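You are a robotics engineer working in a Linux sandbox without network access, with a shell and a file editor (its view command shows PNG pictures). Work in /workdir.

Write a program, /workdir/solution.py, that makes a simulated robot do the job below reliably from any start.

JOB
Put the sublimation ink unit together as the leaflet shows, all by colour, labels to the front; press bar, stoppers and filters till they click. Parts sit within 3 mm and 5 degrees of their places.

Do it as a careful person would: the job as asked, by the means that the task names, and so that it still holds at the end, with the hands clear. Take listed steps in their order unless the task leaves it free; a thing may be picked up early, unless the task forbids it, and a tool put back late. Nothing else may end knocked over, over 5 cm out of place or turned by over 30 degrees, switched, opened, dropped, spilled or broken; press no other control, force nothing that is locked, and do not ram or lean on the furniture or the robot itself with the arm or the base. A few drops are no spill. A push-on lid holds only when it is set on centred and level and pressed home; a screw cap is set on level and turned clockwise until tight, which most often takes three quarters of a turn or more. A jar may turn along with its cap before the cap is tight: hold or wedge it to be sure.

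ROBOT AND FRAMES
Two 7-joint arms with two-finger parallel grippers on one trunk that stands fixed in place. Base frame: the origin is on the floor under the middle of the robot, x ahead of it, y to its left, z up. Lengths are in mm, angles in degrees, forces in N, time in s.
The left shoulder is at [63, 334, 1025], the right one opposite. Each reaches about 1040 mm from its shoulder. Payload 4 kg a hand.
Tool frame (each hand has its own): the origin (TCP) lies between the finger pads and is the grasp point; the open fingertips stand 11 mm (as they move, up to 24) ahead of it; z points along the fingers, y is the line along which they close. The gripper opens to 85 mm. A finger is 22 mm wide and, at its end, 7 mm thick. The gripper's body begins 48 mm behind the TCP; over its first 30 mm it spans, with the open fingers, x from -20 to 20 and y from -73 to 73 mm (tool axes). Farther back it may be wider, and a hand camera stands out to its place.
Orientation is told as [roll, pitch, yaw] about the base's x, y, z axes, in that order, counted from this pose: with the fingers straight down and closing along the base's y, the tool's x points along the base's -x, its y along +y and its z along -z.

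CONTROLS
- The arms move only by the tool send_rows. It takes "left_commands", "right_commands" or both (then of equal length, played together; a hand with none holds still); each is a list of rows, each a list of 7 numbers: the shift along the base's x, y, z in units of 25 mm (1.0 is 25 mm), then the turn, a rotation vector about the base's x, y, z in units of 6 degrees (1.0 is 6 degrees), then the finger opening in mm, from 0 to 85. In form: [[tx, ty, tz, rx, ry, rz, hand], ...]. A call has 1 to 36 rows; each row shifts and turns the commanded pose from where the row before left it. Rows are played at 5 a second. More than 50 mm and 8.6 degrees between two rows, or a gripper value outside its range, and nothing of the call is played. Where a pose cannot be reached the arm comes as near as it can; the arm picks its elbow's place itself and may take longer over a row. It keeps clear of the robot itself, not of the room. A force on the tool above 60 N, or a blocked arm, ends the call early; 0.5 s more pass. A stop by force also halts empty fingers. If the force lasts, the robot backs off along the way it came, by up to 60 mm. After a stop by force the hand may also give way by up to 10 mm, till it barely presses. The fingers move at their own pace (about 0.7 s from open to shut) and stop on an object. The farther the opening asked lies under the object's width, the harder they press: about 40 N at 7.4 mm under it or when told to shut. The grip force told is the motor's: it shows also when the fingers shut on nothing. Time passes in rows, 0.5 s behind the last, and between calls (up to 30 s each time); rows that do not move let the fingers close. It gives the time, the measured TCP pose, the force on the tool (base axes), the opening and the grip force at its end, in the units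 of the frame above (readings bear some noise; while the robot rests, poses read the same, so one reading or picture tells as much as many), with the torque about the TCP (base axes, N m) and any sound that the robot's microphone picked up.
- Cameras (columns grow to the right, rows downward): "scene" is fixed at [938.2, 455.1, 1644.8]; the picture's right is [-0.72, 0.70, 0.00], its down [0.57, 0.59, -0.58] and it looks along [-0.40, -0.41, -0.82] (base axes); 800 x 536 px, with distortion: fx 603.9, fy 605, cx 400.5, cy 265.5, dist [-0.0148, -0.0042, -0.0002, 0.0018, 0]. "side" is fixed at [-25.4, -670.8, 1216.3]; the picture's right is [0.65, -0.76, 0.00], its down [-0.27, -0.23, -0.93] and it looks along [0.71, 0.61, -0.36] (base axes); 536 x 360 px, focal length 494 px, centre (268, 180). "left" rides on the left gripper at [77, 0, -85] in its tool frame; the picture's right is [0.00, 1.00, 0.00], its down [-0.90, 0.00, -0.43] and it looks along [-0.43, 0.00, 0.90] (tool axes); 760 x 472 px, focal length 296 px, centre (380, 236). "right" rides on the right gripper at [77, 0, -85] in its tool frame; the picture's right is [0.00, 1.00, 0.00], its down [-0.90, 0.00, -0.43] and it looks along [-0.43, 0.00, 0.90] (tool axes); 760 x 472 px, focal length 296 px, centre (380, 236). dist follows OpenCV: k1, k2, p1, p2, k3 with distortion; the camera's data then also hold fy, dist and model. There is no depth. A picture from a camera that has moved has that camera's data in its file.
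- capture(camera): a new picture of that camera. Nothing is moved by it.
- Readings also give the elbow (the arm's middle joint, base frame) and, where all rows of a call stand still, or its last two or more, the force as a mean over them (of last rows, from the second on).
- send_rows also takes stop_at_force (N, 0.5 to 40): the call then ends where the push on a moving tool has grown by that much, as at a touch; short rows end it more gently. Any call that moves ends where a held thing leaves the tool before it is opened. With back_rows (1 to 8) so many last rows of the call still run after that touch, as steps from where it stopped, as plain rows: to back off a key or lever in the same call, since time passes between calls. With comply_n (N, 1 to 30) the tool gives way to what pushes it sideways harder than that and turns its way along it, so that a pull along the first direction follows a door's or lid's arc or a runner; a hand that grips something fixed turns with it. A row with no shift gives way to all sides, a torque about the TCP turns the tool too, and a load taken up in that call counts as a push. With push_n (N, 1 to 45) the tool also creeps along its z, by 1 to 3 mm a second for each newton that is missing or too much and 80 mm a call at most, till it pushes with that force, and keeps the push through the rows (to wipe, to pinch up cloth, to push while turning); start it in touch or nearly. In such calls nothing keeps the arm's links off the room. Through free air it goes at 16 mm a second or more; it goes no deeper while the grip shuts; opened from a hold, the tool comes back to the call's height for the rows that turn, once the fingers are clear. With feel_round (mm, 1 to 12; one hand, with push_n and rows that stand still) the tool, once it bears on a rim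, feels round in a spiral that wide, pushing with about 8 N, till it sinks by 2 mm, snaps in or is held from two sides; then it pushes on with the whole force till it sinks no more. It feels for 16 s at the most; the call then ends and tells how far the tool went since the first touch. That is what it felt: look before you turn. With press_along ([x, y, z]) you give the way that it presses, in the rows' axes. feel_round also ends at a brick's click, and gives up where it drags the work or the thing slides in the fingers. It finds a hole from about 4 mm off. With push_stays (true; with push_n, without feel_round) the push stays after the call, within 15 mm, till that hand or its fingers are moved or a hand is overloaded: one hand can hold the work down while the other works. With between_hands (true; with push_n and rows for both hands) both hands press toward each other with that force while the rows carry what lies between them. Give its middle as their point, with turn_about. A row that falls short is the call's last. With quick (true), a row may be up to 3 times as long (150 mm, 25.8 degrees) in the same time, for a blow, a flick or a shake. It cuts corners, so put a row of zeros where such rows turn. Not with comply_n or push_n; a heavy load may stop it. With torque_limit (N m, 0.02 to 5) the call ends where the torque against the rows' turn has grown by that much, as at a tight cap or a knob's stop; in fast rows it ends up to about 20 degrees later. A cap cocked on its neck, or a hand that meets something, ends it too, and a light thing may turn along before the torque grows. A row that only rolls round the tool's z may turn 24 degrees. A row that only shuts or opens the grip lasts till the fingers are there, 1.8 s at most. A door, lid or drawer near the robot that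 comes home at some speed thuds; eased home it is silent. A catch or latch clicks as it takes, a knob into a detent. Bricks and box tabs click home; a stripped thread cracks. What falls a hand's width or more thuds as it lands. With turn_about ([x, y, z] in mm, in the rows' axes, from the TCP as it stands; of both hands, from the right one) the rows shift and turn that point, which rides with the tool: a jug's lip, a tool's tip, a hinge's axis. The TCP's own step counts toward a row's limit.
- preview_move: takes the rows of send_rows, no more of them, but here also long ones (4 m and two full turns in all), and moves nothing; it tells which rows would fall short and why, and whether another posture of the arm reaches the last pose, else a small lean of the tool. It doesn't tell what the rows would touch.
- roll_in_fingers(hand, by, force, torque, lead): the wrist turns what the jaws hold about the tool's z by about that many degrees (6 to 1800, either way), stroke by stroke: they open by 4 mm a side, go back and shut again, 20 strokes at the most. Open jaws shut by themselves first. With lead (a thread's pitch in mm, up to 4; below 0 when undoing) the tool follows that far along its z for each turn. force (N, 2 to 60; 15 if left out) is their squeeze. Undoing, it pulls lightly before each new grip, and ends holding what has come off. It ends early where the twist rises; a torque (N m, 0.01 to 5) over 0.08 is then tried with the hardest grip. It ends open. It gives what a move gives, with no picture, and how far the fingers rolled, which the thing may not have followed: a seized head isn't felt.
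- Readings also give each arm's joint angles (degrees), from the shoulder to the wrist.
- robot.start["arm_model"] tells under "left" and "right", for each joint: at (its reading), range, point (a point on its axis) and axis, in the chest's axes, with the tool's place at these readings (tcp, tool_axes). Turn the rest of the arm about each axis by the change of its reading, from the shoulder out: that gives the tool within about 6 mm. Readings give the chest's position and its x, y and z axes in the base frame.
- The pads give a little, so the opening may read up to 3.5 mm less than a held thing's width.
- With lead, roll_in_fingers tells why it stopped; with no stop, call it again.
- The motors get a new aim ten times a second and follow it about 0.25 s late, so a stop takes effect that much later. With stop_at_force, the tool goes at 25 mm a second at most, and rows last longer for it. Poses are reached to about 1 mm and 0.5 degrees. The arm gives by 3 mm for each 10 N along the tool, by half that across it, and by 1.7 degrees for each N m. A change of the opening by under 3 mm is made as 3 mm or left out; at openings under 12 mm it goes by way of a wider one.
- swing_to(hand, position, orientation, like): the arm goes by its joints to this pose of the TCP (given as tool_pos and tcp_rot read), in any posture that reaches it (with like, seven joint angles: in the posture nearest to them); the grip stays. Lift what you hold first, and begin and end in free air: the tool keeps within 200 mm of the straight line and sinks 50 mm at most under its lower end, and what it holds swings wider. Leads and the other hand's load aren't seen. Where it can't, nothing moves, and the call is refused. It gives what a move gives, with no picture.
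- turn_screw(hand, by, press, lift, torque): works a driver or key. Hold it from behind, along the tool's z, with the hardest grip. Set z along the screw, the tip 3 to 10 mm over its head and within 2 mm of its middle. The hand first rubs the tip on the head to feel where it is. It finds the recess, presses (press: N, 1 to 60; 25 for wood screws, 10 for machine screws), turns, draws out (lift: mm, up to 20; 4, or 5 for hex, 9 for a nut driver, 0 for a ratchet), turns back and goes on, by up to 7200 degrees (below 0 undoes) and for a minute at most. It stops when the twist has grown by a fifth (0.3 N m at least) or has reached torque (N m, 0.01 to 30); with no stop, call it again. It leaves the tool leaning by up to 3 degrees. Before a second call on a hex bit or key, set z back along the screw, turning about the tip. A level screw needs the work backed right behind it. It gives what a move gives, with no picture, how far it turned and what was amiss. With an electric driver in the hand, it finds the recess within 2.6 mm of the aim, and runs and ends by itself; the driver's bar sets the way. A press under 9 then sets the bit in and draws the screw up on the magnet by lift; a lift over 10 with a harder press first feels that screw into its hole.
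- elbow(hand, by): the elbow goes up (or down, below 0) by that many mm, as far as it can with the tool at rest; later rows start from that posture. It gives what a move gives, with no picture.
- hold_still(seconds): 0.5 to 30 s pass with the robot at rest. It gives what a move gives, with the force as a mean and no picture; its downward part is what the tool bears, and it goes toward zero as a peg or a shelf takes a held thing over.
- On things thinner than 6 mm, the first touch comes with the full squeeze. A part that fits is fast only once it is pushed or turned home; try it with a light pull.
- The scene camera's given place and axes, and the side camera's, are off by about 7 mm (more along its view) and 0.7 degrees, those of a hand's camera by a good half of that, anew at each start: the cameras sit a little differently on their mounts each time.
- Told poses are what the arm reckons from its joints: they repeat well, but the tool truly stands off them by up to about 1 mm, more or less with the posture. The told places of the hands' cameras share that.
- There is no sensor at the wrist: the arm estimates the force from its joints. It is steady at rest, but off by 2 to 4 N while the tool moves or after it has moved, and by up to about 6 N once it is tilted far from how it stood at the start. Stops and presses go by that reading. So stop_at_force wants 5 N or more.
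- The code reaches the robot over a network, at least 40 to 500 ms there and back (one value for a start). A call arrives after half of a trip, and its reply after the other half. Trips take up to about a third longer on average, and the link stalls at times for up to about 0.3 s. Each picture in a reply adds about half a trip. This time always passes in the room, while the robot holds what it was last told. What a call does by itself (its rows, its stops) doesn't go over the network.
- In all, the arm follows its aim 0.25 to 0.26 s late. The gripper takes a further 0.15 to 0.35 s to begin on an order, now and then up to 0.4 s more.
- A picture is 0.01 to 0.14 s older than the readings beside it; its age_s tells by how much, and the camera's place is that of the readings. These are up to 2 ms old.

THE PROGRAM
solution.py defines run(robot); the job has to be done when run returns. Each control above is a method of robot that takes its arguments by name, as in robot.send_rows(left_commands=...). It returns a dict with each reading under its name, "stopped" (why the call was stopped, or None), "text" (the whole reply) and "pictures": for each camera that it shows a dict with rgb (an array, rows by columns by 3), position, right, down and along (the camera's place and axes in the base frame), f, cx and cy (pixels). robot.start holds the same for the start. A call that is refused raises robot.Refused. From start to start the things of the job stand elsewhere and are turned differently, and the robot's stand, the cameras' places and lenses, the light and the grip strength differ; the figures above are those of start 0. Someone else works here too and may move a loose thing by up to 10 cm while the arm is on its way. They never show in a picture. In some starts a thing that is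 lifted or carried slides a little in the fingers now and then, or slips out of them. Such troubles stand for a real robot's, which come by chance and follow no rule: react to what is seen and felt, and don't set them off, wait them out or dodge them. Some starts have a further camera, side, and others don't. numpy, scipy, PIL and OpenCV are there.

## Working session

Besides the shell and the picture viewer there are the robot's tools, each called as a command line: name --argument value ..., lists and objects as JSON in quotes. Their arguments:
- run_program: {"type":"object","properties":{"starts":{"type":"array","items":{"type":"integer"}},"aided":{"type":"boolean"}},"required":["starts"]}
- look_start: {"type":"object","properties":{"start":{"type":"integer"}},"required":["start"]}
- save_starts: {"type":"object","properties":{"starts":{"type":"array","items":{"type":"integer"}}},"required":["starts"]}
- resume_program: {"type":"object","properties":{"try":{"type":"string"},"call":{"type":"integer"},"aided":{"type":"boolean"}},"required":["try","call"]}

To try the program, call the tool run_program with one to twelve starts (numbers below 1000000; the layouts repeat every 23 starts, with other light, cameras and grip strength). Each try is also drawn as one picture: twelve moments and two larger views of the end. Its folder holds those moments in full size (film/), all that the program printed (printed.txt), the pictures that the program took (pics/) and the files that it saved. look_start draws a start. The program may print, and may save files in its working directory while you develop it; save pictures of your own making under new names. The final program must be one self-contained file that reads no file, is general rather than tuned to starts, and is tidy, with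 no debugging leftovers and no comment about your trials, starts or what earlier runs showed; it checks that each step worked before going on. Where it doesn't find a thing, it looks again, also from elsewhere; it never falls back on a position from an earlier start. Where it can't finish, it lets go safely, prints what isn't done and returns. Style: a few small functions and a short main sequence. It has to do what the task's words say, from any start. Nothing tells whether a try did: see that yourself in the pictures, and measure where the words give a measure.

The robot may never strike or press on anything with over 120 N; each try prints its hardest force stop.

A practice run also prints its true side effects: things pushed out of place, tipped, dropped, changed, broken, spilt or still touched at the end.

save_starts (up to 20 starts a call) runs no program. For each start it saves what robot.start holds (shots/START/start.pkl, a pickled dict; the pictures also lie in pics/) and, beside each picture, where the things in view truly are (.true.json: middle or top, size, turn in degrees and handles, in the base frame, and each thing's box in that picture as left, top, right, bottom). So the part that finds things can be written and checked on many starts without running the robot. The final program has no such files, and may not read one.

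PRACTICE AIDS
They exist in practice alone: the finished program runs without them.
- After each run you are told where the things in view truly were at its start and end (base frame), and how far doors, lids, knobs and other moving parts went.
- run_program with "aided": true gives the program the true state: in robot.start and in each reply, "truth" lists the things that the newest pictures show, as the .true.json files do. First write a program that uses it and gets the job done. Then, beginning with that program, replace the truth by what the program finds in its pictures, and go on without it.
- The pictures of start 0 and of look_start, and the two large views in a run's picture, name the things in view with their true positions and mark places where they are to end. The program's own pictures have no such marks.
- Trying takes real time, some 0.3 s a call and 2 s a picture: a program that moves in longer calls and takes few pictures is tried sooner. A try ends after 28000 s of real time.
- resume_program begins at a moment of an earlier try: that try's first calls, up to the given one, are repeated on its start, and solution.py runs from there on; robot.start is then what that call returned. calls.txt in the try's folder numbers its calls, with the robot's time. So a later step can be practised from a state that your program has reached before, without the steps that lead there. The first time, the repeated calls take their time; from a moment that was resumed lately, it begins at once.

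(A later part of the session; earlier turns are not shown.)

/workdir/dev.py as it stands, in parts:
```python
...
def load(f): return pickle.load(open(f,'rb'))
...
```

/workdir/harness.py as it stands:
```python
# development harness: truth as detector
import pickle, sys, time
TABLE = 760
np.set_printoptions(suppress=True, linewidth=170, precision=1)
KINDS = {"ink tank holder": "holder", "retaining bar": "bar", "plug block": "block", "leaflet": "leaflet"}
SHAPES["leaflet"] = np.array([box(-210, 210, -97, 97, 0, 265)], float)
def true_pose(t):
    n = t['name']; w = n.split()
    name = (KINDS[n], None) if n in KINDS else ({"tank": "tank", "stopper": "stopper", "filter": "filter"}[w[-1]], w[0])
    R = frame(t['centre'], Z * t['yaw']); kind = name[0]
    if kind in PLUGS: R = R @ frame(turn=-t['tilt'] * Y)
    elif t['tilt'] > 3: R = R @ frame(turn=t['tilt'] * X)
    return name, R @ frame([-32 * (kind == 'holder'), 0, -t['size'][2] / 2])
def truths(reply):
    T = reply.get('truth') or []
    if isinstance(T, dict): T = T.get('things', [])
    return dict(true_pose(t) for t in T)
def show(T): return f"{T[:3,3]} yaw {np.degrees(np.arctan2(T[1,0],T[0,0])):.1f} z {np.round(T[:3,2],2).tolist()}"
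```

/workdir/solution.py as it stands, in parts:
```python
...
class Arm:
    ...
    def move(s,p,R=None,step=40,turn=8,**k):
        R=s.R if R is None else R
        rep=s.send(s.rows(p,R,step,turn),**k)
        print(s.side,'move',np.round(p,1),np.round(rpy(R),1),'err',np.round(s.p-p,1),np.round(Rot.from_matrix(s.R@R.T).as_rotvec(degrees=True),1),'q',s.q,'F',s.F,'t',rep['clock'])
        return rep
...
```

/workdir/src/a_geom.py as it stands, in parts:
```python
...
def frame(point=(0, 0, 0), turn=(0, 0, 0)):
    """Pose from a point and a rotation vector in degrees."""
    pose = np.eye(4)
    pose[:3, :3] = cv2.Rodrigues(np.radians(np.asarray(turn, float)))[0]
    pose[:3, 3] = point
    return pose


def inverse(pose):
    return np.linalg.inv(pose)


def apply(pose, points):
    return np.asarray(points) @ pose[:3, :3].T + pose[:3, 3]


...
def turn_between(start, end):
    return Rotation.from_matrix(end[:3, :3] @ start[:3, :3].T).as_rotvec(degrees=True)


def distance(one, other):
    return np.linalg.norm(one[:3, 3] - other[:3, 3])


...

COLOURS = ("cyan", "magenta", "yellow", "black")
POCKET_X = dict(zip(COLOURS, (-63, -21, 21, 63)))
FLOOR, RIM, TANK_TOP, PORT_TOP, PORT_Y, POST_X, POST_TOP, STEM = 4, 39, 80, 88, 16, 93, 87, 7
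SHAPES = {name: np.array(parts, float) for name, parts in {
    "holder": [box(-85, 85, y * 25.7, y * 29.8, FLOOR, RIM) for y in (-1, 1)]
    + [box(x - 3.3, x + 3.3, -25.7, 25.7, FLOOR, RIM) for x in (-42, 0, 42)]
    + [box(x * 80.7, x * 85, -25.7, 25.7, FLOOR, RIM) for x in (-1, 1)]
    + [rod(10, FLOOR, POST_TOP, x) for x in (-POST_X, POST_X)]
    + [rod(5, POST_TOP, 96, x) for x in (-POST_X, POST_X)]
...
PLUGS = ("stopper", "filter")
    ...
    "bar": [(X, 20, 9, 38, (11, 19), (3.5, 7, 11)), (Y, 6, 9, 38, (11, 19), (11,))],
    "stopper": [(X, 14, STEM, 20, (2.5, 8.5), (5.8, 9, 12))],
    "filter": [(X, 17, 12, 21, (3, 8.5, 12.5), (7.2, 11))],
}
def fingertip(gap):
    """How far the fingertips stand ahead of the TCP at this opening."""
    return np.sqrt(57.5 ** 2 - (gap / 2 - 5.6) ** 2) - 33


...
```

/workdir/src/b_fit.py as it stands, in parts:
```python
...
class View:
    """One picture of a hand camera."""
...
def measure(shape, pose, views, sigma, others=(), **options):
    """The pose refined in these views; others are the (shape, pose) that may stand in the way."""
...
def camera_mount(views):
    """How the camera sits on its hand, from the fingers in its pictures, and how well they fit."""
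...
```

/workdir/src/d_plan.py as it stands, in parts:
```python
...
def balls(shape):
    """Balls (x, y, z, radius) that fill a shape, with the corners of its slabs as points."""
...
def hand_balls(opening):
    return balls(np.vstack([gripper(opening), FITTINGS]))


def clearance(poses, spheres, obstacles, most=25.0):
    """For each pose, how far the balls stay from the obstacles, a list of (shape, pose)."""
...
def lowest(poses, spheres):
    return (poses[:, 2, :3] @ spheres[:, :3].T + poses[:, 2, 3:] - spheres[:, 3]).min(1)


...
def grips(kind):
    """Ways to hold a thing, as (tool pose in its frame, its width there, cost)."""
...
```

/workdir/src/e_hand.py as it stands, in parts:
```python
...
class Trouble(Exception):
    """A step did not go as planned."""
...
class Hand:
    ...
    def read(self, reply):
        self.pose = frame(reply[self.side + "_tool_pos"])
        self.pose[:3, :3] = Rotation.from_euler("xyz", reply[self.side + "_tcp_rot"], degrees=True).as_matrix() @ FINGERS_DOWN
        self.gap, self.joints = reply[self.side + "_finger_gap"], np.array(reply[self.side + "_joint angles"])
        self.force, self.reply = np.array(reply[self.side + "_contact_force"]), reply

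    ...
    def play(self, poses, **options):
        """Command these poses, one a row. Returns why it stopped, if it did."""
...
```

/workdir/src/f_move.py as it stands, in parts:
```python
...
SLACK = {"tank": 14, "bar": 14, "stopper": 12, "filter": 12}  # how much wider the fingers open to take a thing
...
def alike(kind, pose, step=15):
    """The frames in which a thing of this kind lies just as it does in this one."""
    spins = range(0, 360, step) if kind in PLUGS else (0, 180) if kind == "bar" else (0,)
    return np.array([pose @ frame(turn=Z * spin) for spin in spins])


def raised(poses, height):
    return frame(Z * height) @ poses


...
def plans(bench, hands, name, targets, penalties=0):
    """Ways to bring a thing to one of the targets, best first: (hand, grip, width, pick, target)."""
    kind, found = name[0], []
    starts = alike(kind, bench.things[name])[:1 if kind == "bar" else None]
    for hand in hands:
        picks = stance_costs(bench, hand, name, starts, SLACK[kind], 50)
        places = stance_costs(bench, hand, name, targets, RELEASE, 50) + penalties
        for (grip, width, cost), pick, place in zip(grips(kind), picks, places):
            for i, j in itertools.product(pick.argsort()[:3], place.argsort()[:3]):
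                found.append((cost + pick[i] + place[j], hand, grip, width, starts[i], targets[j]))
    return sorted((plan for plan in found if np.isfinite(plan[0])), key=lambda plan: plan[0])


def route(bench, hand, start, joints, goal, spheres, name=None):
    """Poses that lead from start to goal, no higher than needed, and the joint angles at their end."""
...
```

```bash
cd /workdir; python - <<'E'
import pickle
d=pickle.load(open('/workdir/runs/005_start1/v00.pkl','rb')); print(type(d['truth']), d['truth'][:1] if d['truth'] else None)
E
cat > src/c_bench.py <<'E'
# ---------------------------------------------------------------- what stands on the table

class Bench:
    def __init__(self):
        self.things = {}

    def solids(self, *without):
        return [(SHAPES[name[0]], pose) for name, pose in self.things.items() if name not in without]

    def room(self, tools, spheres, name=None, table=False):
        """How far balls in the tool frame stay from everything but the named thing."""
        gaps = clearance(tools, spheres, self.solids(name))
        return np.minimum(gaps, lowest(tools, spheres) - TABLE) if table else gaps

    def seat(self, name):
        """Where a part belongs."""
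        kind, colour = name
        if kind == "bar":
            return self.things["holder", None] @ frame(Z * POST_TOP)
        if kind == "tank":
            return self.things["holder", None] @ frame([POCKET_X[colour], 0, FLOOR])
        return self.things["tank", colour] @ frame([0, PORT_Y if kind == "filter" else -PORT_Y, PORT_TOP - STEM])


E
sed -i 's/^TABLE = 760$//' harness.py; sed -i 's/^COLOURS = /TABLE = 760\nCOLOURS = /' src/a_geom.py
cat >> dev.py <<'E'
exec(open('/workdir/harness.py').read())
import json,types
def start_truth(s):
    T={}
    for f in glob.glob(f'/workdir/shots/{s}/pics/*.true.json'):
        for t in json.load(open(f))['things']:
            n,p=true_pose(t); T[n]=p
    return T
def fake(s): return types.SimpleNamespace(start=load(f'/workdir/shots/{s}/start.pkl'))
E
cat > t6.py <<'E'
from dev import *
ORDER=[("tank",c) for c in COLOURS]+[("bar",None)]+[(k,c) for k in PLUGS for c in COLOURS]
def tilt(T): return np.degrees(np.arccos(-T[2,2]))
for s in map(int,sys.argv[1:]):
    r=fake(s); hands=[Hand(r,'left'),Hand(r,'right')]; b=Bench(); b.things=start_truth(s); b.things.pop(('leaflet',None),None)
    print('==',s)
    for n in ORDER:
        t=time.time(); seat=b.seat(n); T=alike(n[0],seat); pen=0
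        if n[0]=='tank': T=np.array([raised(seat,h) for h in (0,6,12,18)]); pen=np.array([0,.5,1,2])
        P=plans(b,hands,n,T,pen)
        if P:
            c,h,g,w,a,z=P[0]; print(n,len(P),f'{c:.1f}',h.side,w,'lean %.0f'%tilt(g),'tip',apply(g,Z*fingertip(w)),'pick',(a@g)[:3,2],'place',(z@g)[:3,2],'cam',np.sign((a@g)[2,0]),np.sign((z@g)[2,0]),'dz %.0f'%(z[2,3]-seat[2,3]),'%.1fs'%(time.time()-t))
        else: print(n,'NONE',b.things[n][:3,3],b.things[n][:3,2])
        b.things[n]=seat
E
python t6.py 1 0 3 4
```

```text
<class 'list'> [{'name': 'ink tank holder', 'centre': [691.0, 38.0, 808.0], 'size': [268.0, 74.0, 96.0], 'yaw': -90.0, 'tilt': 0, 'foot_top_z': [760.0, 856.0]}]
== 1
('tank', 'cyan') 78 1.4 left 50 lean 0 tip [ 0.  0. 54.] pick [ 0.  0. -1.] place [ 0.  0. -1.] cam 0.0 0.0 dz 0 0.2s
('tank', 'magenta') 20 2.6 left 50 lean 0 tip [ 0.  0. 54.] pick [ 0.  0. -1.] place [ 0.  0. -1.] cam 0.0 0.0 dz 0 0.2s
('tank', 'yellow') 54 2.4 left 50 lean 20 tip [ 0.7  0.  57.8] pick [ 0.1 -0.3 -0.9] place [ 0.  -0.3 -0.9] cam 1.0 1.0 dz 0 0.2s
('tank', 'black') 32 2.5 left 50 lean 20 tip [ 0.7  0.  57.8] pick [-0.   0.3 -0.9] place [ 0.  -0.3 -0.9] cam 1.0 1.0 dz 0 0.2s
('bar', None) 134 1.5 left 6 lean 65 tip [ 6.4  0.  29. ] pick [ 0.4 -0.8 -0.4] place [ 0.  -0.9 -0.4] cam 1.0 1.0 dz 0 0.3s
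('stopper', 'cyan') 45 3.7 right 14 lean 90 tip [ 0.  -5.8 19.5] pick [ 0.  0. -1.] place [ 1. -0. -0.] cam 0.0 1.0 dz 0 1.7s
('stopper', 'magenta') 234 5.9 left 14 lean 20 tip [ 0.   4.5 12.3] pick [ 0.2 -0.2 -0.9] place [ 0.3 -0.  -0.9] cam 1.0 1.0 dz 0 2.8s
('stopper', 'yellow') 63 3.2 right 14 lean 90 tip [ 0.  -5.8 19.5] pick [-0.  0. -1.] place [ 1. -0. -0.] cam 0.0 1.0 dz 0 2.0s
('stopper', 'black') 34 4.1 right 14 lean 90 tip [ 0.  -5.8 19.5] pick [-0.  0. -1.] place [ 1. -0. -0.] cam 0.0 1.0 dz 0 1.5s
('filter', 'cyan') 12 5.6 left 17 lean 80 tip [ 0.  -5.3 23.3] pick [ 0.1  0.1 -1. ] place [ 1.  -0.  -0.2] cam -1.0 1.0 dz 0 1.4s
('filter', 'magenta') NONE [745.2 -70.6 768. ] [ 0.5 -0.9  0. ]
('filter', 'yellow') NONE [525.6 -31.3 768. ] [-0.3  1.   0. ]
('filter', 'black') 102 4.4 left 17 lean 65 tip [ 0.  -6.4 22.5] pick [ 0.2 -0.9 -0.4] place [ 0.9 -0.  -0.4] cam 1.0 1.0 dz 0 2.2s
== 0
('tank', 'cyan') 79 1.4 left 50 lean 0 tip [ 0.  0. 54.] pick [ 0.  0. -1.] place [ 0.  0. -1.] cam 0.0 0.0 dz 0 0.2s
('tank', 'magenta') 24 2.3 left 50 lean 20 tip [-0.7  0.  57.8] pick [ 0.3 -0.2 -0.9] place [-0.   0.3 -0.9] cam -1.0 -1.0 dz 0 0.2s
('tank', 'yellow') 64 1.5 left 50 lean 0 tip [ 0.  0. 54.] pick [ 0.  0. -1.] place [ 0.  0. -1.] cam 0.0 0.0 dz 0 0.2s
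('tank', 'black') 46 1.8 left 50 lean 0 tip [ 0.  0. 54.] pick [ 0.  0. -1.] place [ 0.  0. -1.] cam 0.0 0.0 dz 0 0.2s
('bar', None) 4 2.5 left 20 lean 80 tip [ 0.  -1.6 21.8] pick [-0.3  0.  -0.9] place [ 1.   0.  -0.2] cam 1.0 -1.0 dz 0 0.3s
('stopper', 'cyan') 69 3.3 right 14 lean 90 tip [ 0.  -5.8 19.5] pick [ 0.  0. -1.] place [ 1.  0. -0.] cam 0.0 1.0 dz 0 1.4s
('stopper', 'magenta') 8 4.4 right 14 lean 90 tip [ 0.  -5.8 19.5] pick [ 0. -0. -1.] place [ 1.  0. -0.] cam 0.0 1.0 dz 0 1.6s
('stopper', 'yellow') 16 5.0 left 14 lean 90 tip [ 0.  -5.8 19.5] pick [ 0. -0. -1.] place [ 1.  0. -0.] cam 0.0 1.0 dz 0 1.5s
('stopper', 'black') NONE [721.8 -18.1 767. ] [ 0.7 -0.7  0. ]
('filter', 'cyan') 12 6.0 right 17 lean 80 tip [ 0.  -5.3 23.3] pick [ 0.1  0.1 -1. ] place [ 1.   0.  -0.2] cam -1.0 1.0 dz 0 1.2s
('filter', 'magenta') NONE [552.6 164.2 768. ] [0.9 0.5 0. ]
('filter', 'yellow') NONE [619.9 107.1 768. ] [-1.  -0.1  0. ]
('filter', 'black') 12 5.6 right 17 lean 80 tip [ 0.  -5.3 23.3] pick [ 0.2  0.1 -1. ] place [-0.   1.  -0.2] cam -1.0 1.0 dz 0 1.4s
== 3
('tank', 'cyan') 14 4.1 left 50 lean 50 tip [-3.9  0.  62.4] pick [-0.5 -0.6 -0.6] place [ 0.  -0.8 -0.6] cam 1.0 1.0 dz 0 0.1s
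('tank', 'magenta') 14 4.1 left 50 lean 50 tip [-3.9  0.  72.4] pick [ 0.4 -0.7 -0.6] place [ 0.  -0.8 -0.6] cam 1.0 1.0 dz 0 0.1s
('tank', 'yellow') NONE [698. 245. 760.] [0. 0. 1.]
('tank', 'black') 4 10.8 left 34 lean 35 tip [ 0.  -2.  70.3] pick [ 0.2 -0.5 -0.8] place [ 0.6  0.  -0.8] cam 1.0 1.0 dz 18 0.1s
('bar', None) 10 2.3 left 20 lean 90 tip [ 0.  -3.5 22. ] pick [ 0.2  0.  -1. ] place [ 1.  0. -0.] cam -1.0 1.0 dz 0 0.2s
('stopper', 'cyan') NONE [726.6 -87.7 767. ] [-0.3  1.   0. ]
('stopper', 'magenta') NONE [647.4 231.7 767. ] [-0.2 -1.   0. ]
('stopper', 'yellow') NONE [700.5 173.7 767. ] [-0.9  0.3  0. ]
('stopper', 'black') NONE [669.8 120.  767. ] [0. 1. 0.]
('filter', 'cyan') 61 3.3 right 17 lean 80 tip [ 0.  -5.3 19.3] pick [-0.2  0.  -1. ] place [ 1.   0.  -0.2] cam -1.0 1.0 dz 0 0.8s
('filter', 'magenta') NONE [689.8  -2.1 768. ] [ 0.9 -0.3  0. ]
('filter', 'yellow') 9 5.1 left 17 lean 90 tip [ 0.  -7.2 14. ] pick [ 0. -0. -1.] place [ 1.  0. -0.] cam 0.0 1.0 dz 0 0.9s
('filter', 'black') 39 3.0 left 17 lean 80 tip [ 0.  -5.3 19.3] pick [-0.2 -0.  -1. ] place [ 1.   0.  -0.2] cam -1.0 1.0 dz 0 0.8s
== 4
('tank', 'cyan') 4 10.3 left 34 lean 35 tip [ 0.   2.  70.3] pick [ 0.5  0.2 -0.8] place [ 0.6 -0.  -0.8] cam -1.0 -1.0 dz 18 0.1s
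('tank', 'magenta') 6 7.0 left 34 lean 20 tip [ 0.   0.7 67.8] pick [ 0.3 -0.1 -0.9] place [ 0.3 -0.  -0.9] cam -1.0 -1.0 dz 18 0.1s
('tank', 'yellow') 8 7.8 left 34 lean 35 tip [ 0.   2.  70.3] pick [ 0.2  0.5 -0.8] place [ 0.6 -0.  -0.8] cam -1.0 -1.0 dz 18 0.1s
('tank', 'black') 4 10.2 left 34 lean 35 tip [ 0.   2.  70.3] pick [-0.1  0.6 -0.8] place [ 0.6 -0.  -0.8] cam -1.0 -1.0 dz 18 0.1s
('bar', None) 62 1.5 left 20 lean 65 tip [ 0.   6.4 29. ] pick [ 0.8  0.3 -0.4] place [ 0.9 -0.  -0.4] cam 1.0 1.0 dz 0 0.2s
('stopper', 'cyan') 162 7.3 left 14 lean 20 tip [ 0.  -1.7 12.3] pick [ 0.  -0.3 -0.9] place [ 0.3 -0.  -0.9] cam 1.0 1.0 dz 0 1.1s
('stopper', 'magenta') 50 4.0 right 14 lean 80 tip [ 0.  -3.9 13.3] pick [ 0.1  0.1 -1. ] place [ 0.9 -0.3 -0.2] cam -1.0 1.0 dz 0 0.8s
('stopper', 'yellow') 24 10.1 left 14 lean 90 tip [ 0.  -5.8 19.5] pick [-0.  0. -1.] place [ 1.  -0.1 -0. ] cam 0.0 1.0 dz 0 1.0s
('stopper', 'black') 35 4.8 right 14 lean 90 tip [ 0.  -5.8 19.5] pick [-0. -0. -1.] place [ 1.  -0.1 -0. ] cam 0.0 1.0 dz 0 1.0s
('filter', 'cyan') 10 6.4 left 17 lean 80 tip [ 0.  -5.3 23.3] pick [ 0.1  0.1 -1. ] place [ 1.  -0.1 -0.2] cam -1.0 1.0 dz 0 0.9s
('filter', 'magenta') NONE [ 728.9 -153.   768. ] [ 0.7 -0.7  0. ]
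('filter', 'yellow') NONE [651. -42. 765.] [0. 0. 1.]
('filter', 'black') 6 6.7 right 17 lean 80 tip [ 0.  -5.3 23.3] pick [-0.1  0.2 -1. ] place [ 1.  -0.1 -0.2] cam -1.0 1.0 dz 0 0.9s
```

```bash
cd /workdir; cat > t7.py <<'E'
from dev import *
def tilt(T): return np.degrees(np.arccos(-T[2,2]))
b=Bench(); b.things={('holder',None):frame([0,0,760])}
for n in [("tank",c) for c in COLOURS]+[("bar",None)]: b.things[n]=b.seat(n)
for n in [(k,c) for k in PLUGS for c in ('magenta','yellow','cyan','black')]:
    if n[1] in ('magenta','cyan'):
        print(n,'columns: azimuth the hand comes from (0=+x holder, 270=front)')
        print(' '*34+' '.join('%3d'%a for a in range(0,360,15)))
        for g,w,c in grips(n[0]):
            if g[2,0]<-1e-6 or (tilt(g)<1 and g[0,1]<0): continue
            T=alike(n[0],b.seat(n))@g
            az=np.degrees(np.arctan2(-T[:,1,2],-T[:,0,2]))%360 if tilt(g)>1 else np.arange(0,360,15)
            room=b.room(T,hand_balls(w+RELEASE),n)[np.argsort(np.round(az)%360)]
            print('lean %2.0f tip %-17s c%.1f '%(tilt(g),apply(g,Z*fingertip(w))[1:],c)+' '.join('%3.0f'%r if r>.5 else '  .' for r in room))
    b.things[n]=b.seat(n)
E
python t7.py | sed -n '1,39p;79,150p'
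```

```text
('stopper', 'magenta') columns: azimuth the hand comes from (0=+x holder, 270=front)
                                    0  15  30  45  60  75  90 105 120 135 150 165 180 195 210 225 240 255 270 285 300 315 330 345
lean  0 tip [5.2 2.5]         c0.9   .   .   .   .   .   .   .   .   .   .   .   2   2   1   .   .   .   .   .   .   .   .   .   .
lean  0 tip [2.  2.5]         c0.9   .   .   .   .   .   .   .   .   .   .   .   .   1   .   .   .   .   .   .   .   .   .   .   .
lean  0 tip [-1.   2.5]       c0.9   1   .   .   .   .   .   .   .   .   .   .   .   .   .   .   .   .   .   .   .   .   .   .   .
lean  0 tip [5.2 8.5]         c1.2   .   .   .   .   .   .   .   .   .   .   .   2   5   2   .   .   .   .   .   .   .   .   .   .
lean  0 tip [2.  8.5]         c1.2   .   .   .   .   .   .   .   .   .   .   .   .   2   .   .   .   .   .   .   .   .   .   .   .
lean  0 tip [-1.   8.5]       c1.2   2   .   .   .   .   .   .   .   .   .   .   .   .   .   .   .   .   .   .   .   .   .   .   .
lean 20 tip [4.5 6.3]         c1.2   .   .   .   .   .   .   .   .   .   .   .   .   .   .   .   .   .   2   4   2   .   .   .   .
lean 20 tip [1.3 6.3]         c1.0   .   .   .   .   .   .   .   .   .   .   .   .   .   .   .   .   .   .   3   .   .   .   .   .
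lean 20 tip [-1.7  6.3]       c1.0   .   .   .   .   .   .   .   .   .   .   .   .   .   .   .   .   .   .   .   .   .   .   .   .
lean 20 tip [ 4.5 12.3]       c2.7   .   .   .   .   .   .   .   .   .   .   .   .   .   .   3   5   6   6   7   3   .   .   .   .
lean 20 tip [ 1.3 12.3]       c2.1   .   .   .   .   .   .   .   .   .   .   .   .   .   .   2   3   5   6   4   .   .   .   .   .
lean 20 tip [-1.7 12.3]       c1.8   .   .   .   .   .   .   .   .   .   .   .   .   .   .   1   3   4   4   1   .   .   .   .   .
lean 35 tip [3.2 8.8]         c1.8   .   .   .   .   .   .   .   .   .   .   .   .   .   .   .   2   4   4   5   3   .   1   .   .
lean 35 tip [0.  8.8]         c1.3   .   .   .   .   .   .   .   .   .   .   .   .   .   .   .   .   2   4   4   .   .   .   .   .
lean 35 tip [-3.   8.8]       c1.0   .   .   .   .   .   .   .   .   .   .   .   .   .   .   .   .   1   3   1   .   .   .   .   .
lean 35 tip [-3.  14.8]       c2.2   .   .   .   .   .   .   .   .   .   .   .   .   .   .   .   3   5   4   1   .   .   .   .   .
lean 50 tip [ 1.3 10.9]       c2.3   .   .   .   .   .   .   .   .   .   .   .   .   .   .   .   3   4   4   4   3   .   1   .   .
lean 50 tip [-1.9 10.9]       c1.3   .   .   .   .   .   .   .   .   .   .   .   .   .   .   .   1   3   4   4   .   .   1   .   .
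lean 50 tip [-4.9 10.9]       c1.0   .   .   .   .   .   .   .   .   .   .   .   .   .   .   .   .   1   3   1   .   .   .   .   .
lean 50 tip [-4.9 16.9]       c1.8   .   .   .   .   .   .   .   .   .   .   .   .   .   .   .   1   4   4   1   .   .   .   .   .
lean 65 tip [-1.2 12.5]       c1.9   .   .   .   .   .   .   .   .   .   .   .   .   .   .   .   1   4   4   4   3   .   .   .   .
lean 65 tip [-4.4 12.5]       c1.0   .   .   .   .   .   .   .   .   .   .   .   .   .   .   .   .   2   3   3   .   .   .   .   .
lean 65 tip [-7.4 12.5]       c0.9   .   .   .   .   .   .   .   .   .   .   .   .   .   .   .   .   .   2   1   .   .   .   .   .
lean 65 tip [-4.4 18.5]       c1.6   .   .   .   .   .   .   .   .   .   .   .   .   .   .   .   .   3   3   3   .   .   .   .   .
lean 65 tip [-7.4 18.5]       c1.4   .   .   .   .   .   .   .   .   .   .   .   .   .   .   .   .   1   4   1   .   .   .   .   .
lean 80 tip [-3.9 13.3]       c0.9   .   .   .   .   .   .   .   .   .   .   .   .   .   .   .   .   2   3   3   3   .   .   .   .
lean 80 tip [-7.1 13.3]       c0.9   .   .   .   .   .   .   .   .   .   .   .   .   .   .   .   .   .   2   3   .   .   .   .   .
lean 80 tip [-10.1  13.3]     c0.9   .   .   .   .   .   .   .   .   .   .   .   .   .   .   .   .   .   .   1   .   .   .   .   .
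lean 80 tip [-3.9 19.3]       c1.3   .   .   .   .   .   .   .   .   .   .   .   .   .   .   .   .   2   4   4   3   .   .   .   .
lean 80 tip [-7.1 19.3]       c1.3   .   .   .   .   .   .   .   .   .   .   .   .   .   .   .   .   .   2   4   .   .   .   .   .
lean 80 tip [-10.1  19.3]     c1.4   .   .   .   .   .   .   .   .   .   .   .   .   .   .   .   .   .   .   1   .   .   .   .   .
lean 90 tip [-5.8 13.5]       c0.9   .   .   .   .   .   .   .   .   .   .   .   .   .   .   .   .   .   2   3   2   .   .   .   .
lean 90 tip [-9.  13.5]       c0.9   .   .   .   .   .   .   .   .   .   .   .   .   .   .   .   .   .   .   3   .   .   .   .   .
lean 90 tip [-12.   13.5]     c0.9   .   .   .   .   .   .   .   .   .   .   .   .   .   .   .   .   .   .   .   .   .   .   .   .
lean 90 tip [-5.8 19.5]       c1.2   .   .   .   .   .   .   .   .   .   .   .   .   .   .   .   .   .   2   5   2   .   .   .   .
lean 90 tip [-9.  19.5]       c1.2   .   .   .   .   .   .   .   .   .   .   .   .   .   .   .   .   .   .   3   .   .   .   .   .
lean 90 tip [-12.   19.5]     c1.2   .   .   .   .   .   .   .   .   .   .   .   .   .   .   .   .   .   .   .   .   .   .   .   .
('filter', 'magenta') columns: azimuth the hand comes from (0=+x holder, 270=front)
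                                    0  15  30  45  60  75  90 105 120 135 150 165 180 195 210 225 240 255 270 285 300 315 330 345
lean  0 tip [3.8 3. ]         c1.3   2   .   .   .   .   .   .   .   .   .   .   .   .   .   .   .   .   .   .   .   .   .   .   .
lean  0 tip [0. 3.]           c1.3   .   .   .   .   .   .   .   .   .   .   .   .   .   .   .   .   .   .   .   .   .   .   .   .
lean  0 tip [3.8 8.5]         c1.3   4   .   .   .   .   .   .   .   .   .   .   .   .   .   .   .   .   .   .   .   .   .   .   .
lean  0 tip [0.  8.5]         c1.3   .   .   .   .   .   .   .   .   .   .   .   .   .   .   .   .   .   .   .   .   .   .   .   .
lean  0 tip [ 3.8 12.5]       c1.7   5   3   3   3   3   3   3   .   .   .   .   .   .   2   3   2   3   .   .   .   .   .   .   1
lean  0 tip [ 0.  12.5]       c1.7   2   3   3   3   3   3   .   .   .   .   .   .   2   3   3   3   3   3   .   .   .   .   .   .
lean 20 tip [3.1 6.8]         c1.3   .   .   .   .   .   1   4   1   .   .   .   .   .   .   .   .   .   .   .   .   .   .   .   .
lean 20 tip [-0.7  6.8]       c1.3   .   .   .   .   .   .   1   .   .   .   .   .   .   .   .   .   .   .   .   .   .   .   .   .
lean 20 tip [ 3.1 12.3]       c2.0   .   .   .   .   .   1   6   6   5   4   2   .   .   .   .   .   .   .   .   .   .   .   .   .
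lean 20 tip [-0.7 12.3]       c1.6   .   .   .   .   .   .   2   5   4   2   1   .   .   .   .   .   .   .   .   .   .   .   .   .
lean 35 tip [1.8 9.3]         c1.4   .   .   .   .   .   1   5   4   3   1   .   .   .   .   .   .   .   .   .   .   .   .   .   .
lean 35 tip [-2.   9.3]       c1.3   .   .   .   .   .   .   2   3   1   .   .   .   .   .   .   .   .   .   .   .   .   .   .   .
lean 35 tip [-2.  14.8]       c2.1   .   .   .   .   .   .   2   5   5   3   .   .   .   .   .   .   .   .   .   .   .   .   .   .
lean 50 tip [-0.1 11.4]       c1.6   .   .   .   .   .   2   4   4   4   1   .   .   .   .   .   .   .   .   .   .   .   .   .   .
lean 50 tip [-3.9 11.4]       c1.3   .   .   .   .   .   .   2   4   2   .   .   .   .   .   .   .   .   .   .   .   .   .   .   .
lean 50 tip [-3.9 16.9]       c1.9   .   .   .   .   .   .   2   5   5   1   .   .   .   .   .   .   .   .   .   .   .   .   .   .
lean 65 tip [-2.6 13. ]       c1.4   .   .   .   .   .   2   4   4   3   .   .   .   .   .   .   .   .   .   .   .   .   .   .   .
lean 65 tip [-6.4 13. ]       c1.3   .   .   .   .   .   .   2   3   .   .   .   .   .   .   .   .   .   .   .   .   .   .   .   .
lean 65 tip [-2.6 18.5]       c2.7   .   .   .   .   .   2   6   6   4   .   .   .   .   .   .   .   .   .   .   .   .   .   .   .
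lean 65 tip [-6.4 18.5]       c1.3   .   .   .   .   .   .   2   5   1   .   .   .   .   .   .   .   .   .   .   .   .   .   .   .
lean 65 tip [-6.4 22.5]       c2.0   .   .   .   .   .   .   2   5   3   3   3   3   .   .   .   .   .   .   .   .   .   .   .   .
lean 80 tip [-5.3 13.8]       c1.3   .   .   .   .   .   2   4   3   .   .   .   .   .   .   .   .   .   .   .   .   .   .   .   .
lean 80 tip [-9.1 13.8]       c1.3   .   .   .   .   .   .   2   .   .   .   .   .   .   .   .   .   .   .   .   .   .   .   .   .
lean 80 tip [-5.3 19.3]       c1.3   .   .   .   .   .   2   6   4   .   .   .   .   .   .   .   .   .   .   .   .   .   .   .   .
lean 80 tip [-9.1 19.3]       c1.3   .   .   .   .   .   .   2   .   .   .   .   .   .   .   .   .   .   .   .   .   .   .   .   .
lean 80 tip [-5.3 23.3]       c1.9   .   .   .   .   .   2   6   5   3   3   3   2   .   .   .   .   .   .   .   .   .   .   .   .
lean 80 tip [-9.1 23.3]       c2.1   .   .   .   .   .   .   2   3   3   3   3   .   .   .   .   .   .   .   .   .   .   .   .   .
lean 90 tip [-7.2 14. ]       c1.3   .   .   .   .   .   .   4   .   .   .   .   .   .   .   .   .   .   .   .   .   .   .   .   .
lean 90 tip [-11.  14.]       c1.3   .   .   .   .   .   .   1   .   .   .   .   .   .   .   .   .   .   .   .   .   .   .   .   .
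lean 90 tip [-7.2 19.5]       c1.3   .   .   .   .   .   .   4   .   .   .   .   .   .   .   .   .   .   .   .   .   .   .   .   .
lean 90 tip [-11.   19.5]     c1.3   .   .   .   .   .   .   1   .   .   .   .   .   .   .   .   .   .   .   .   .   .   .   .   .
lean 90 tip [-7.2 23.5]       c1.7   .   .   .   .   .   2   5   3   2   2   .   .   .   .   .   .   .   .   .   .   .   .   .   .
lean 90 tip [-11.   23.5]     c1.7   .   .   .   .   .   .   2   2   2   1   .   .   .   .   .   .   .   .   .   .   .   .   .   .
('filter', 'cyan') columns: azimuth the hand comes from (0=+x holder, 270=front)
                                    0  15  30  45  60  75  90 105 120 135 150 165 180 195 210 225 240 255 270 285 300 315 330 345
lean  0 tip [3.8 3. ]         c1.3   4   .   .   .   .   .   .   .   .   .   .   .   .   .   .   .   .   .   .   .   .   .   .   .
lean  0 tip [0. 3.]           c1.3   .   .   .   .   .   .   .   .   .   .   .   .   .   .   .   .   .   .   .   .   .   .   .   .
lean  0 tip [3.8 8.5]         c1.3   4   .   .   .   .   .   .   .   .   .   .   .   .   .   .   .   .   .   .   .   .   .   .   .
lean  0 tip [0.  8.5]         c1.3   .   .   .   .   .   .   .   .   .   .   .   .   .   .   .   .   .   .   .   .   .   .   .   .
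lean  0 tip [ 3.8 12.5]       c1.7   5   3   3   3   3   3   3   3   3   2   3   3   3   3   3   2   3   3   3   3   3   3   3   3
lean  0 tip [ 0.  12.5]       c1.7   3   3   3   3   3   3   3   3   3   3   3   3   3   3   3   3   3   3   3   3   3   3   3   3
lean 20 tip [3.1 6.8]         c1.3   .   .   .   .   .   1   4   1   .   .   .   .   .   .   .   .   .   .   .   .   .   .   .   .
lean 20 tip [-0.7  6.8]       c1.3   .   .   .   .   .   .   1   .   .   .   .   .   .   .   .   .   .   .   .   .   .   .   .   .
lean 20 tip [ 3.1 12.3]       c2.0   .   .   2   4   5   6   8   6   5   4   2   .   .   .   .   .   .   .   .   .   .   .   .   .
lean 20 tip [-0.7 12.3]       c1.6   .   .   1   2   4   5   6   5   4   2   1   .   .   .   .   .   .   .   1   .   .   .   .   .
lean 35 tip [1.8 9.3]         c1.4   .   .   .   1   3   4   5   4   3   1   .   .   .   .   .   .   .   .   .   .   .   .   .   .
lean 35 tip [-2.   9.3]       c1.3   .   .   .   .   1   3   4   3   1   .   .   .   .   .   .   .   .   .   .   .   .   .   .   .
lean 35 tip [-2.  14.8]       c2.1   .   .   .   3   5   7   8   7   5   3   .   .   .   .   .   .   .   .   3   .   .   .   .   .
lean 50 tip [-0.1 11.4]       c1.6   .   .   .   1   4   4   4   4   4   1   .   .   .   .   .   .   .   .   .   .   .   .   .   .
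lean 50 tip [-3.9 11.4]       c1.3   .   .   .   .   2   4   4   4   2   .   .   .   .   .   .   .   .   .   1   .   .   .   .   .
lean 50 tip [-3.9 16.9]       c1.9   .   .   .   1   5   6   6   6   5   1   .   .   .   .   .   .   .   2   4   2   .   .   .   .
lean 65 tip [-2.6 13. ]       c1.4   .   .   .   .   3   4   4   4   3   .   .   .   .   .   .   .   .   .   .   .   .   .   .   .
lean 65 tip [-6.4 13. ]       c1.3   .   .   .   .   .   3   4   3   .   .   .   .   .   .   .   .   .   .   .   .   .   .   .   .
lean 65 tip [-2.6 18.5]       c2.7   .   .   .   .   4   6   6   6   4   .   .   .   .   .   .   .   .   1   3   1   .   .   .   .
lean 65 tip [-6.4 18.5]       c1.3   .   .   .   .   1   5   6   5   1   .   .   .   .   .   .   .   .   2   4   2   .   .   .   .
lean 65 tip [-6.4 22.5]       c2.0   .   .   .   3   3   6   8   6   3   3   3   3   3   3   3   3   3   5   8   5   .   .   .   .
lean 80 tip [-5.3 13.8]       c1.3   .   .   .   .   .   3   4   3   .   .   .   .   .   .   .   .   .   .   .   .   .   .   .   .
lean 80 tip [-9.1 13.8]       c1.3   .   .   .   .   .   .   3   .   .   .   .   .   .   .   .   .   .   .   .   .   .   .   .   .
lean 80 tip [-5.3 19.3]       c1.3   .   .   .   .   .   4   6   4   .   .   .   .   .   .   .   .   .   .   1   .   .   .   .   .
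lean 80 tip [-9.1 19.3]       c1.3   .   .   .   .   .   .   4   .   .   .   .   .   .   .   .   .   .   .   .   .   .   .   .   .
lean 80 tip [-5.3 23.3]       c1.9   .   .   .   .   3   5   8   5   3   3   3   3   2   1   .   .   .   .   2   .   .   .   .   .
lean 80 tip [-9.1 23.3]       c2.1   .   .   .   .   3   3   5   3   3   3   3   3   2   .   .   .   .   .   .   .   .   .   .   .
lean 90 tip [-7.2 14. ]       c1.3   .   .   .   .   .   .   4   .   .   .   .   .   .   .   .   .   .   .   .   .   .   .   .   .
lean 90 tip [-11.  14.]       c1.3   .   .   .   .   .   .   1   .   .   .   .   .   .   .   .   .   .   .   .   .   .   .   .   .
lean 90 tip [-7.2 19.5]       c1.3   .   .   .   .   .   .   4   .   .   .   .   .   .   .   .   .   .   .   .   .   .   .   .   .
lean 90 tip [-11.   19.5]     c1.3   .   .   .   .   .   .   1   .   .   .   .   .   .   .   .   .   .   .   .   .   .   .   .   .
lean 90 tip [-7.2 23.5]       c1.7   .   .   .   .   2   3   5   3   2   2   2   .   .   .   .   .   .   .   .   .   .   .   .   .
lean 90 tip [-11.   23.5]     c1.7   .   .   .   .   2   2   3   2   2   2   2   .   .   .   .   .   .   .   .   .   .   .   .   .
```

```bash
cd /workdir; python - <<'E'
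s=open('src/a_geom.py').read()
s=s.replace('"filter": [(X, 17, 12, 21, (3, 8.5, 12.5), (7.2, 11))],','"filter": [(X, 17, 12, 21, (7, 12.5), (7.2, 11, 15, 19))],')
s=s.replace('"stopper": [(X, 14, STEM, 20, (2.5, 8.5), (5.8, 9, 12))],','"stopper": [(X, 14, STEM, 20, (8.5, 12.5), (5.8, 9, 13, 17))],')
open('src/a_geom.py','w').write(s)
E
sed -i 's/w+RELEASE/w/' t7.py; python t7.py | awk '/^\(/{p=($0 ~ /filter., .magenta/ )} p'
```

```text
('filter', 'magenta') columns: azimuth the hand comes from (0=+x holder, 270=front)
                                    0  15  30  45  60  75  90 105 120 135 150 165 180 195 210 225 240 255 270 285 300 315 330 345
lean  0 tip [3.8 7. ]         c1.3   4   1   .   .   .   .   .   .   .   .   .   .   .   .   .   .   .   .   .   .   .   .   .   1
lean  0 tip [0. 7.]           c1.3   .   .   .   .   .   .   .   .   .   .   .   .   .   .   .   .   .   .   .   .   .   .   .   .
lean  0 tip [-4.  7.]         c1.3   .   .   .   .   .   .   .   .   .   .   .   1   4   1   .   .   .   .   .   .   .   .   .   .
lean  0 tip [-8.  7.]         c1.3   .   .   .   .   .   .   .   .   .   .   1   4   4   4   1   .   .   .   .   .   .   .   .   .
lean  0 tip [ 3.8 12.5]       c1.7   5   3   2   2   2   2   2   .   .   .   .   .   .   1   2   2   2   .   .   .   .   .   .   2
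lean  0 tip [ 0.  12.5]       c1.7   2   2   2   2   2   2   .   .   .   .   .   .   2   2   2   2   2   2   .   .   .   .   .   .
lean  0 tip [-4.  12.5]       c1.7   .   1   2   2   2   .   .   .   .   .   .   2   5   3   2   2   2   2   2   .   .   .   .   .
lean  0 tip [-8.  12.5]       c1.7   .   .   1   1   .   .   .   .   .   .   3   5   7   5   3   2   2   2   2   2   1   .   .   .
lean 20 tip [ 3.1 10.8]       c1.6   .   .   .   .   1   2   6   5   4   3   2   .   .   .   .   .   .   .   .   .   .   .   .   .
lean 20 tip [-0.7 10.8]       c1.4   .   .   .   .   1   .   2   3   3   2   1   .   .   .   .   .   .   .   .   .   .   .   .   .
lean 20 tip [-4.7 10.8]       c1.3   .   .   .   .   .   .   .   1   1   .   .   .   .   .   .   .   .   .   .   .   .   .   .   .
lean 20 tip [-8.7 10.8]       c1.3   .   .   .   .   .   .   .   .   .   .   .   .   .   .   .   .   .   .   .   1   2   .   .   .
lean 20 tip [-4.7 16.3]       c2.5   .   .   .   .   .   .   .   1   4   3   2   .   .   .   .   .   .   .   .   1   2   2   2   .
lean 20 tip [-8.7 16.3]       c1.9   .   .   .   .   .   .   .   .   1   1   .   .   .   .   .   .   .   .   1   5   3   2   2   2
lean 35 tip [ 1.8 13.3]       c2.6   .   .   .   2   1   2   6   8   7   5   3   .   .   .   .   .   .   .   .   .   .   .   .   .
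lean 35 tip [-2.  13.3]       c1.7   .   .   .   .   1   .   2   5   5   3   1   .   .   .   .   .   .   .   .   .   .   .   .   .
lean 35 tip [-6.  13.3]       c1.3   .   .   .   .   .   .   .   1   3   1   .   .   .   .   .   .   .   .   .   .   .   .   .   .
lean 35 tip [-10.   13.3]     c1.4   .   .   .   .   .   .   .   .   1   .   .   .   .   .   .   .   .   .   .   .   .   .   .   .
lean 35 tip [-6.  18.8]       c2.6   .   .   .   .   .   .   .   1   4   4   2   1   .   .   .   .   .   .   .   .   .   2   .   .
lean 35 tip [-10.   18.8]     c2.7   .   .   .   .   .   .   .   .   1   2   .   .   .   .   .   .   .   .   .   .   1   3   1   .
lean 50 tip [-3.9 15.4]       c1.5   .   .   .   1   1   .   2   4   4   2   .   .   .   .   .   .   .   .   .   .   .   .   .   .
lean 50 tip [-7.9 15.4]       c1.3   .   .   .   .   1   .   .   1   2   .   .   .   .   .   .   .   .   .   .   .   .   .   .   .
lean 50 tip [-11.9  15.4]     c1.5   .   .   .   .   .   .   .   .   .   .   .   .   .   .   .   .   .   .   .   .   .   .   .   .
lean 50 tip [-7.9 20.9]       c2.1   .   .   .   .   1   .   .   1   4   2   2   1   .   .   .   .   .   .   .   .   .   .   .   .
lean 65 tip [-2.6 17. ]       c2.0   .   .   .   2   1   2   3   3   3   2   .   .   .   .   .   .   .   .   .   .   .   .   .   .
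lean 65 tip [-6.4 17. ]       c1.3   .   .   .   .   1   .   2   3   2   .   .   .   .   .   .   .   .   .   .   .   .   .   .   .
lean 65 tip [-10.4  17. ]     c1.4   .   .   .   .   .   .   .   1   .   .   .   .   .   .   .   .   .   .   .   .   .   .   .   .
lean 65 tip [-14.4  17. ]     c1.5   .   .   .   .   .   .   .   .   .   .   .   .   .   .   .   .   .   .   .   .   .   .   .   .
lean 65 tip [-6.4 22.5]       c2.0   .   .   .   1   1   .   2   5   3   2   2   2   .   .   1   .   .   .   .   .   .   .   .   .
lean 65 tip [-10.4  22.5]     c2.9   .   .   .   .   1   .   .   1   2   2   2   1   .   .   1   .   .   .   .   .   .   .   .   .
lean 80 tip [-5.3 17.8]       c1.3   .   .   .   .   1   2   4   4   1   .   .   .   .   .   .   .   .   .   .   .   .   .   .   .
lean 80 tip [-9.1 17.8]       c1.3   .   .   .   .   .   .   2   1   .   .   .   .   .   .   .   .   .   .   .   .   .   .   .   .
lean 80 tip [-13.1  17.8]     c1.3   .   .   .   .   .   .   .   .   .   .   .   .   .   .   .   .   .   .   .   .   .   .   .   .
lean 80 tip [-17.1  17.8]     c1.3   .   .   .   .   .   .   .   .   .   .   .   .   .   .   .   .   .   .   .   .   .   .   .   .
lean 80 tip [-5.3 23.3]       c1.9   .   .   .   1   1   2   6   5   3   2   2   2   .   .   .   .   .   .   .   .   .   .   .   .
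lean 80 tip [-9.1 23.3]       c2.1   .   .   .   1   1   .   2   3   2   2   2   1   .   .   .   .   .   .   .   .   .   .   .   .
lean 80 tip [-13.1  23.3]     c2.4   .   .   .   .   1   .   .   1   2   2   2   .   .   .   .   .   .   .   .   .   .   .   .   .
lean 80 tip [-17.1  23.3]     c2.8   .   .   .   .   .   .   .   .   1   2   .   .   .   .   .   .   .   .   .   .   .   .   .   .
lean 90 tip [-7.2 18. ]       c1.3   .   .   .   .   .   1   4   1   .   .   .   .   .   .   .   .   .   .   .   .   .   .   .   .
lean 90 tip [-11.  18.]       c1.3   .   .   .   .   .   .   .   .   .   .   .   .   .   .   .   .   .   .   .   .   .   .   .   .
lean 90 tip [-15.  18.]       c1.3   .   .   .   .   .   .   .   .   .   .   .   .   .   .   .   .   .   .   .   .   .   .   .   .
lean 90 tip [-19.  18.]       c1.3   .   .   .   .   .   .   .   .   .   .   .   .   .   .   .   .   .   .   .   .   .   .   .   .
lean 90 tip [-7.2 23.5]       c1.7   .   .   .   2   1   2   5   3   2   2   .   .   .   .   .   .   .   .   .   .   .   .   .   .
lean 90 tip [-11.   23.5]     c1.7   .   .   .   1   1   .   2   2   2   2   .   .   .   .   .   .   .   .   .   .   .   .   .   .
lean 90 tip [-15.   23.5]     c1.7   .   .   .   .   1   .   .   1   2   2   .   .   .   .   .   .   .   .   .   .   .   .   .   .
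lean 90 tip [-19.   23.5]     c1.7   .   .   .   .   .   .   .   .   1   1   .   .   .   .   .   .   .   .   .   .   .   .   .   .
```

```bash
cd /workdir; cat > exp.py <<'E'
LOG=open('log.txt','w')
def log(*a): print(*a,file=LOG,flush=True)
SAVED=[]
def look(hand,tag=''):
    rep=hand.robot.capture(camera=hand.side); v=View(rep['pictures'][hand.side],hand.pose,hand.gap,hand.mount)
    v.truth=truths(rep); pickle.dump(dict(pic=rep['pictures'][hand.side],tool=hand.pose,gap=hand.gap,mount=hand.mount,truth=v.truth,tag=tag,side=hand.side),open('w%03d.pkl'%len(SAVED),'wb')); log('  view',len(SAVED),tag); SAVED.append(tag); return v
def state(hand,tag):
    r=hand.reply; extra={k:v for k,v in r.items() if not any(k.endswith(e) for e in('tool_pos','tcp_rot','contact_force','torque','finger_gap','finger_force','angles','elbow','mean force','z of')) and k not in('text','pictures','truth','clock','chest position','chest axes') and v}
    log(f"  {tag}: t {r['clock']} p {hand.pose[:3,3]} aim-p {(hand.aim-hand.pose)[:3,3]} F {hand.force} gap {hand.gap} ff {r[hand.side+'_finger_force']} q {np.round(hand.joints).tolist()}",extra or '')
def travel(bench,hand,goal,spheres,name=None):
    path,_=route(bench,hand,hand.aim,hand.joints,goal,spheres,name)
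    if path is None: raise Trouble('no route')
    hand.play(path); state(hand,'travel %d'%len(path))
def refine(bench,name,views,sig=(3,3,0,0,0,3),extra=()):
    old=bench.things[name]; p,s,c=measure(SHAPES[name[0]],old,views,sig,bench.solids(name)+list(extra)); bench.things[name]=p
    tr=views[-1].truth.get(name); log('  refine',name,show(p),'d',(p-old)[:3,3],'share %.2f %.0f'%(s,c),'truth',show(tr) if tr is not None else None)
def load_balls(kind,hold,width):
    b=balls(SHAPES[kind]); return np.vstack([hand_balls(width),np.c_[apply(hold,b[:,:3]),b[:,3]]])
def choose(bench,hands,name):
    seat=bench.seat(name); kind=name[0]; T=alike(kind,seat); pen=0
    if kind=='tank': T=np.array([raised(seat,h) for h in (0,6,12,18)]); pen=np.array([0,.5,1,2])
    for c,hand,grip,width,pick,target in plans(bench,hands,name,T,pen)[:30]:
        p,q=route(bench,hand,hand.aim,hand.joints,raised(pick@grip,50),hand_balls(width+SLACK[kind]))
        if p is None: continue
        p,q=route(bench,hand,raised(pick@grip,50),q,raised(target@grip,50),load_balls(kind,inverse(grip),width),name)
        if p is None: continue
        log(name,'cost %.1f'%c,hand.side,width,'grip z',grip[:3,2],'tip',apply(grip,Z*fingertip(width)),'pick',(pick@grip)[:3,2],'place',(target@grip)[:3,2])
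        return hand,grip,width,inverse(bench.things[name])@pick,inverse(seat)@target
    raise Trouble('no plan')
def rest(bench,hand):
    if distance(hand.pose,hand.first)>5: travel(bench,hand,hand.first,hand_balls(40))
def take(bench,hand,name,grip,width,spin):
    kind=name[0]; hand.opening=width+SLACK[kind]
    travel(bench,hand,raised(bench.things[name]@spin@grip,50),hand_balls(hand.opening))
    v=look(hand,'pick %s %s'%name)
    if name in v.truth and distance(v.truth[name],bench.things[name])>4: log('MOVED'); bench.things[name]=v.truth[name]; return take(bench,hand,name,grip,width,spin)
    refine(bench,name,[v],(3,3,0,0,0,3))
    tool=bench.things[name]@spin@grip
    hand.move(raised(tool,30)); hand.move(tool,stop_at_force=10); state(hand,'down')
    hand.grip(width-8); state(hand,'gripped')
    hold=inverse(hand.pose)@bench.things[name]@spin; hold[1,3]=inverse(grip)[1,3]; hold[:3,:3]=inverse(grip)[:3,:3]
    hand.move(raised(hand.aim,50)); state(hand,'lifted')
    return hold
def in_hand(bench,hand,name,hold,v):
    p,s,c=measure(SHAPES[name[0]],hand.pose@hold,[v],(1,1,1,2,2,2),bench.solids(name),step=1.5); h=inverse(hand.pose)@p
    tr=v.truth.get(name); log('  in hand d',(h-hold)[:3,3],turn_between(hold,h),'share %.2f'%s,'est',show(hand.pose@hold),'truth',show(tr) if tr is not None else None); return h
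def put(bench,hand,name,hold,width,spin):
    kind=name[0]; base=('holder',None) if kind in('tank','bar') else ('tank',name[1]); entry={'tank':35,'bar':9}.get(kind,7)
    for height in (50,entry+5):
        tool=bench.seat(name)@spin@inverse(hold)
        if height==50: travel(bench,hand,raised(tool,height),load_balls(kind,hold,width),name)
        else: hand.move(raised(tool,height-spin[2,3]))
        v=look(hand,'put %s %s'%name); bench.things[name]=hand.pose@hold
        if base in v.truth and distance(v.truth[base],bench.things[base])>4: log('MOVED'); bench.things[base]=v.truth[base]
        refine(bench,base,[v],(2,2,0,0,0,2)); in_hand(bench,hand,name,hold,v)
    tool=bench.seat(name)@spin@inverse(hold); hand.move(raised(tool,entry+3-spin[2,3])); state(hand,'above')
    log('  seat tool',tool[:3,3])
    if kind=='tank':
        hand.move(raised(tool,-1),stop_at_force=8); state(hand,'in')
    else:
        for h in np.arange(entry,-14,-1.5):
            hand.play([raised(tool,h)]*2); state(hand,'h %.1f'%h)
            if hand.force[2]>38 or (hand.force[2]>15 and hand.pose[2,3]<tool[2,3]+.3): break
        log(hand.reply['text'])
        hand.play([hand.pose]*2)
    v=look(hand,'seated %s %s'%name)
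    hand.grip(width+4); state(hand,'open'); hand.move(raised(hand.aim,50)); bench.things[name]=bench.seat(name)
    v=look(hand,'after %s %s'%name); refine(bench,name,[v],(1,1,1,1,1,1))
def run(robot):
    hands=[Hand(robot,s) for s in('left','right')]; bench=Bench()
    bench.things=truths(robot.start); bench.things.pop(('leaflet',None),None)
    for hand in hands:
        vs=[]
        for g in (85,50,20):
            if g<85: hand.grip(g)
            vs.append(look(hand,'cal'))
        hand.mount,share=camera_mount(vs); log(hand.side,hand.mount,share)
    try:
        for name in [("tank",c) for c in COLOURS]+[("bar",None)]+[(k,c) for k in PLUGS for c in ('magenta','yellow','cyan','black')]:
            try: hand,grip,width,spin,turn=choose(bench,hands,name)
            except Trouble as e: log(name,e); continue
            for other in hands:
                if other is not hand: rest(bench,other)
            hold=take(bench,hand,name,grip,width,spin); put(bench,hand,name,hold,width,turn)
    except Trouble as e: log(e)
E
sed -i 's/name, targets, RELEASE, 50/name, targets, 0, 50/' src/f_move.py
cat > mk.sh <<'E'
cat src/[a-y]_*.py harness.py ${1:-exp.py} > solution.py
E
sh mk.sh
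```

```text
(no output)
```

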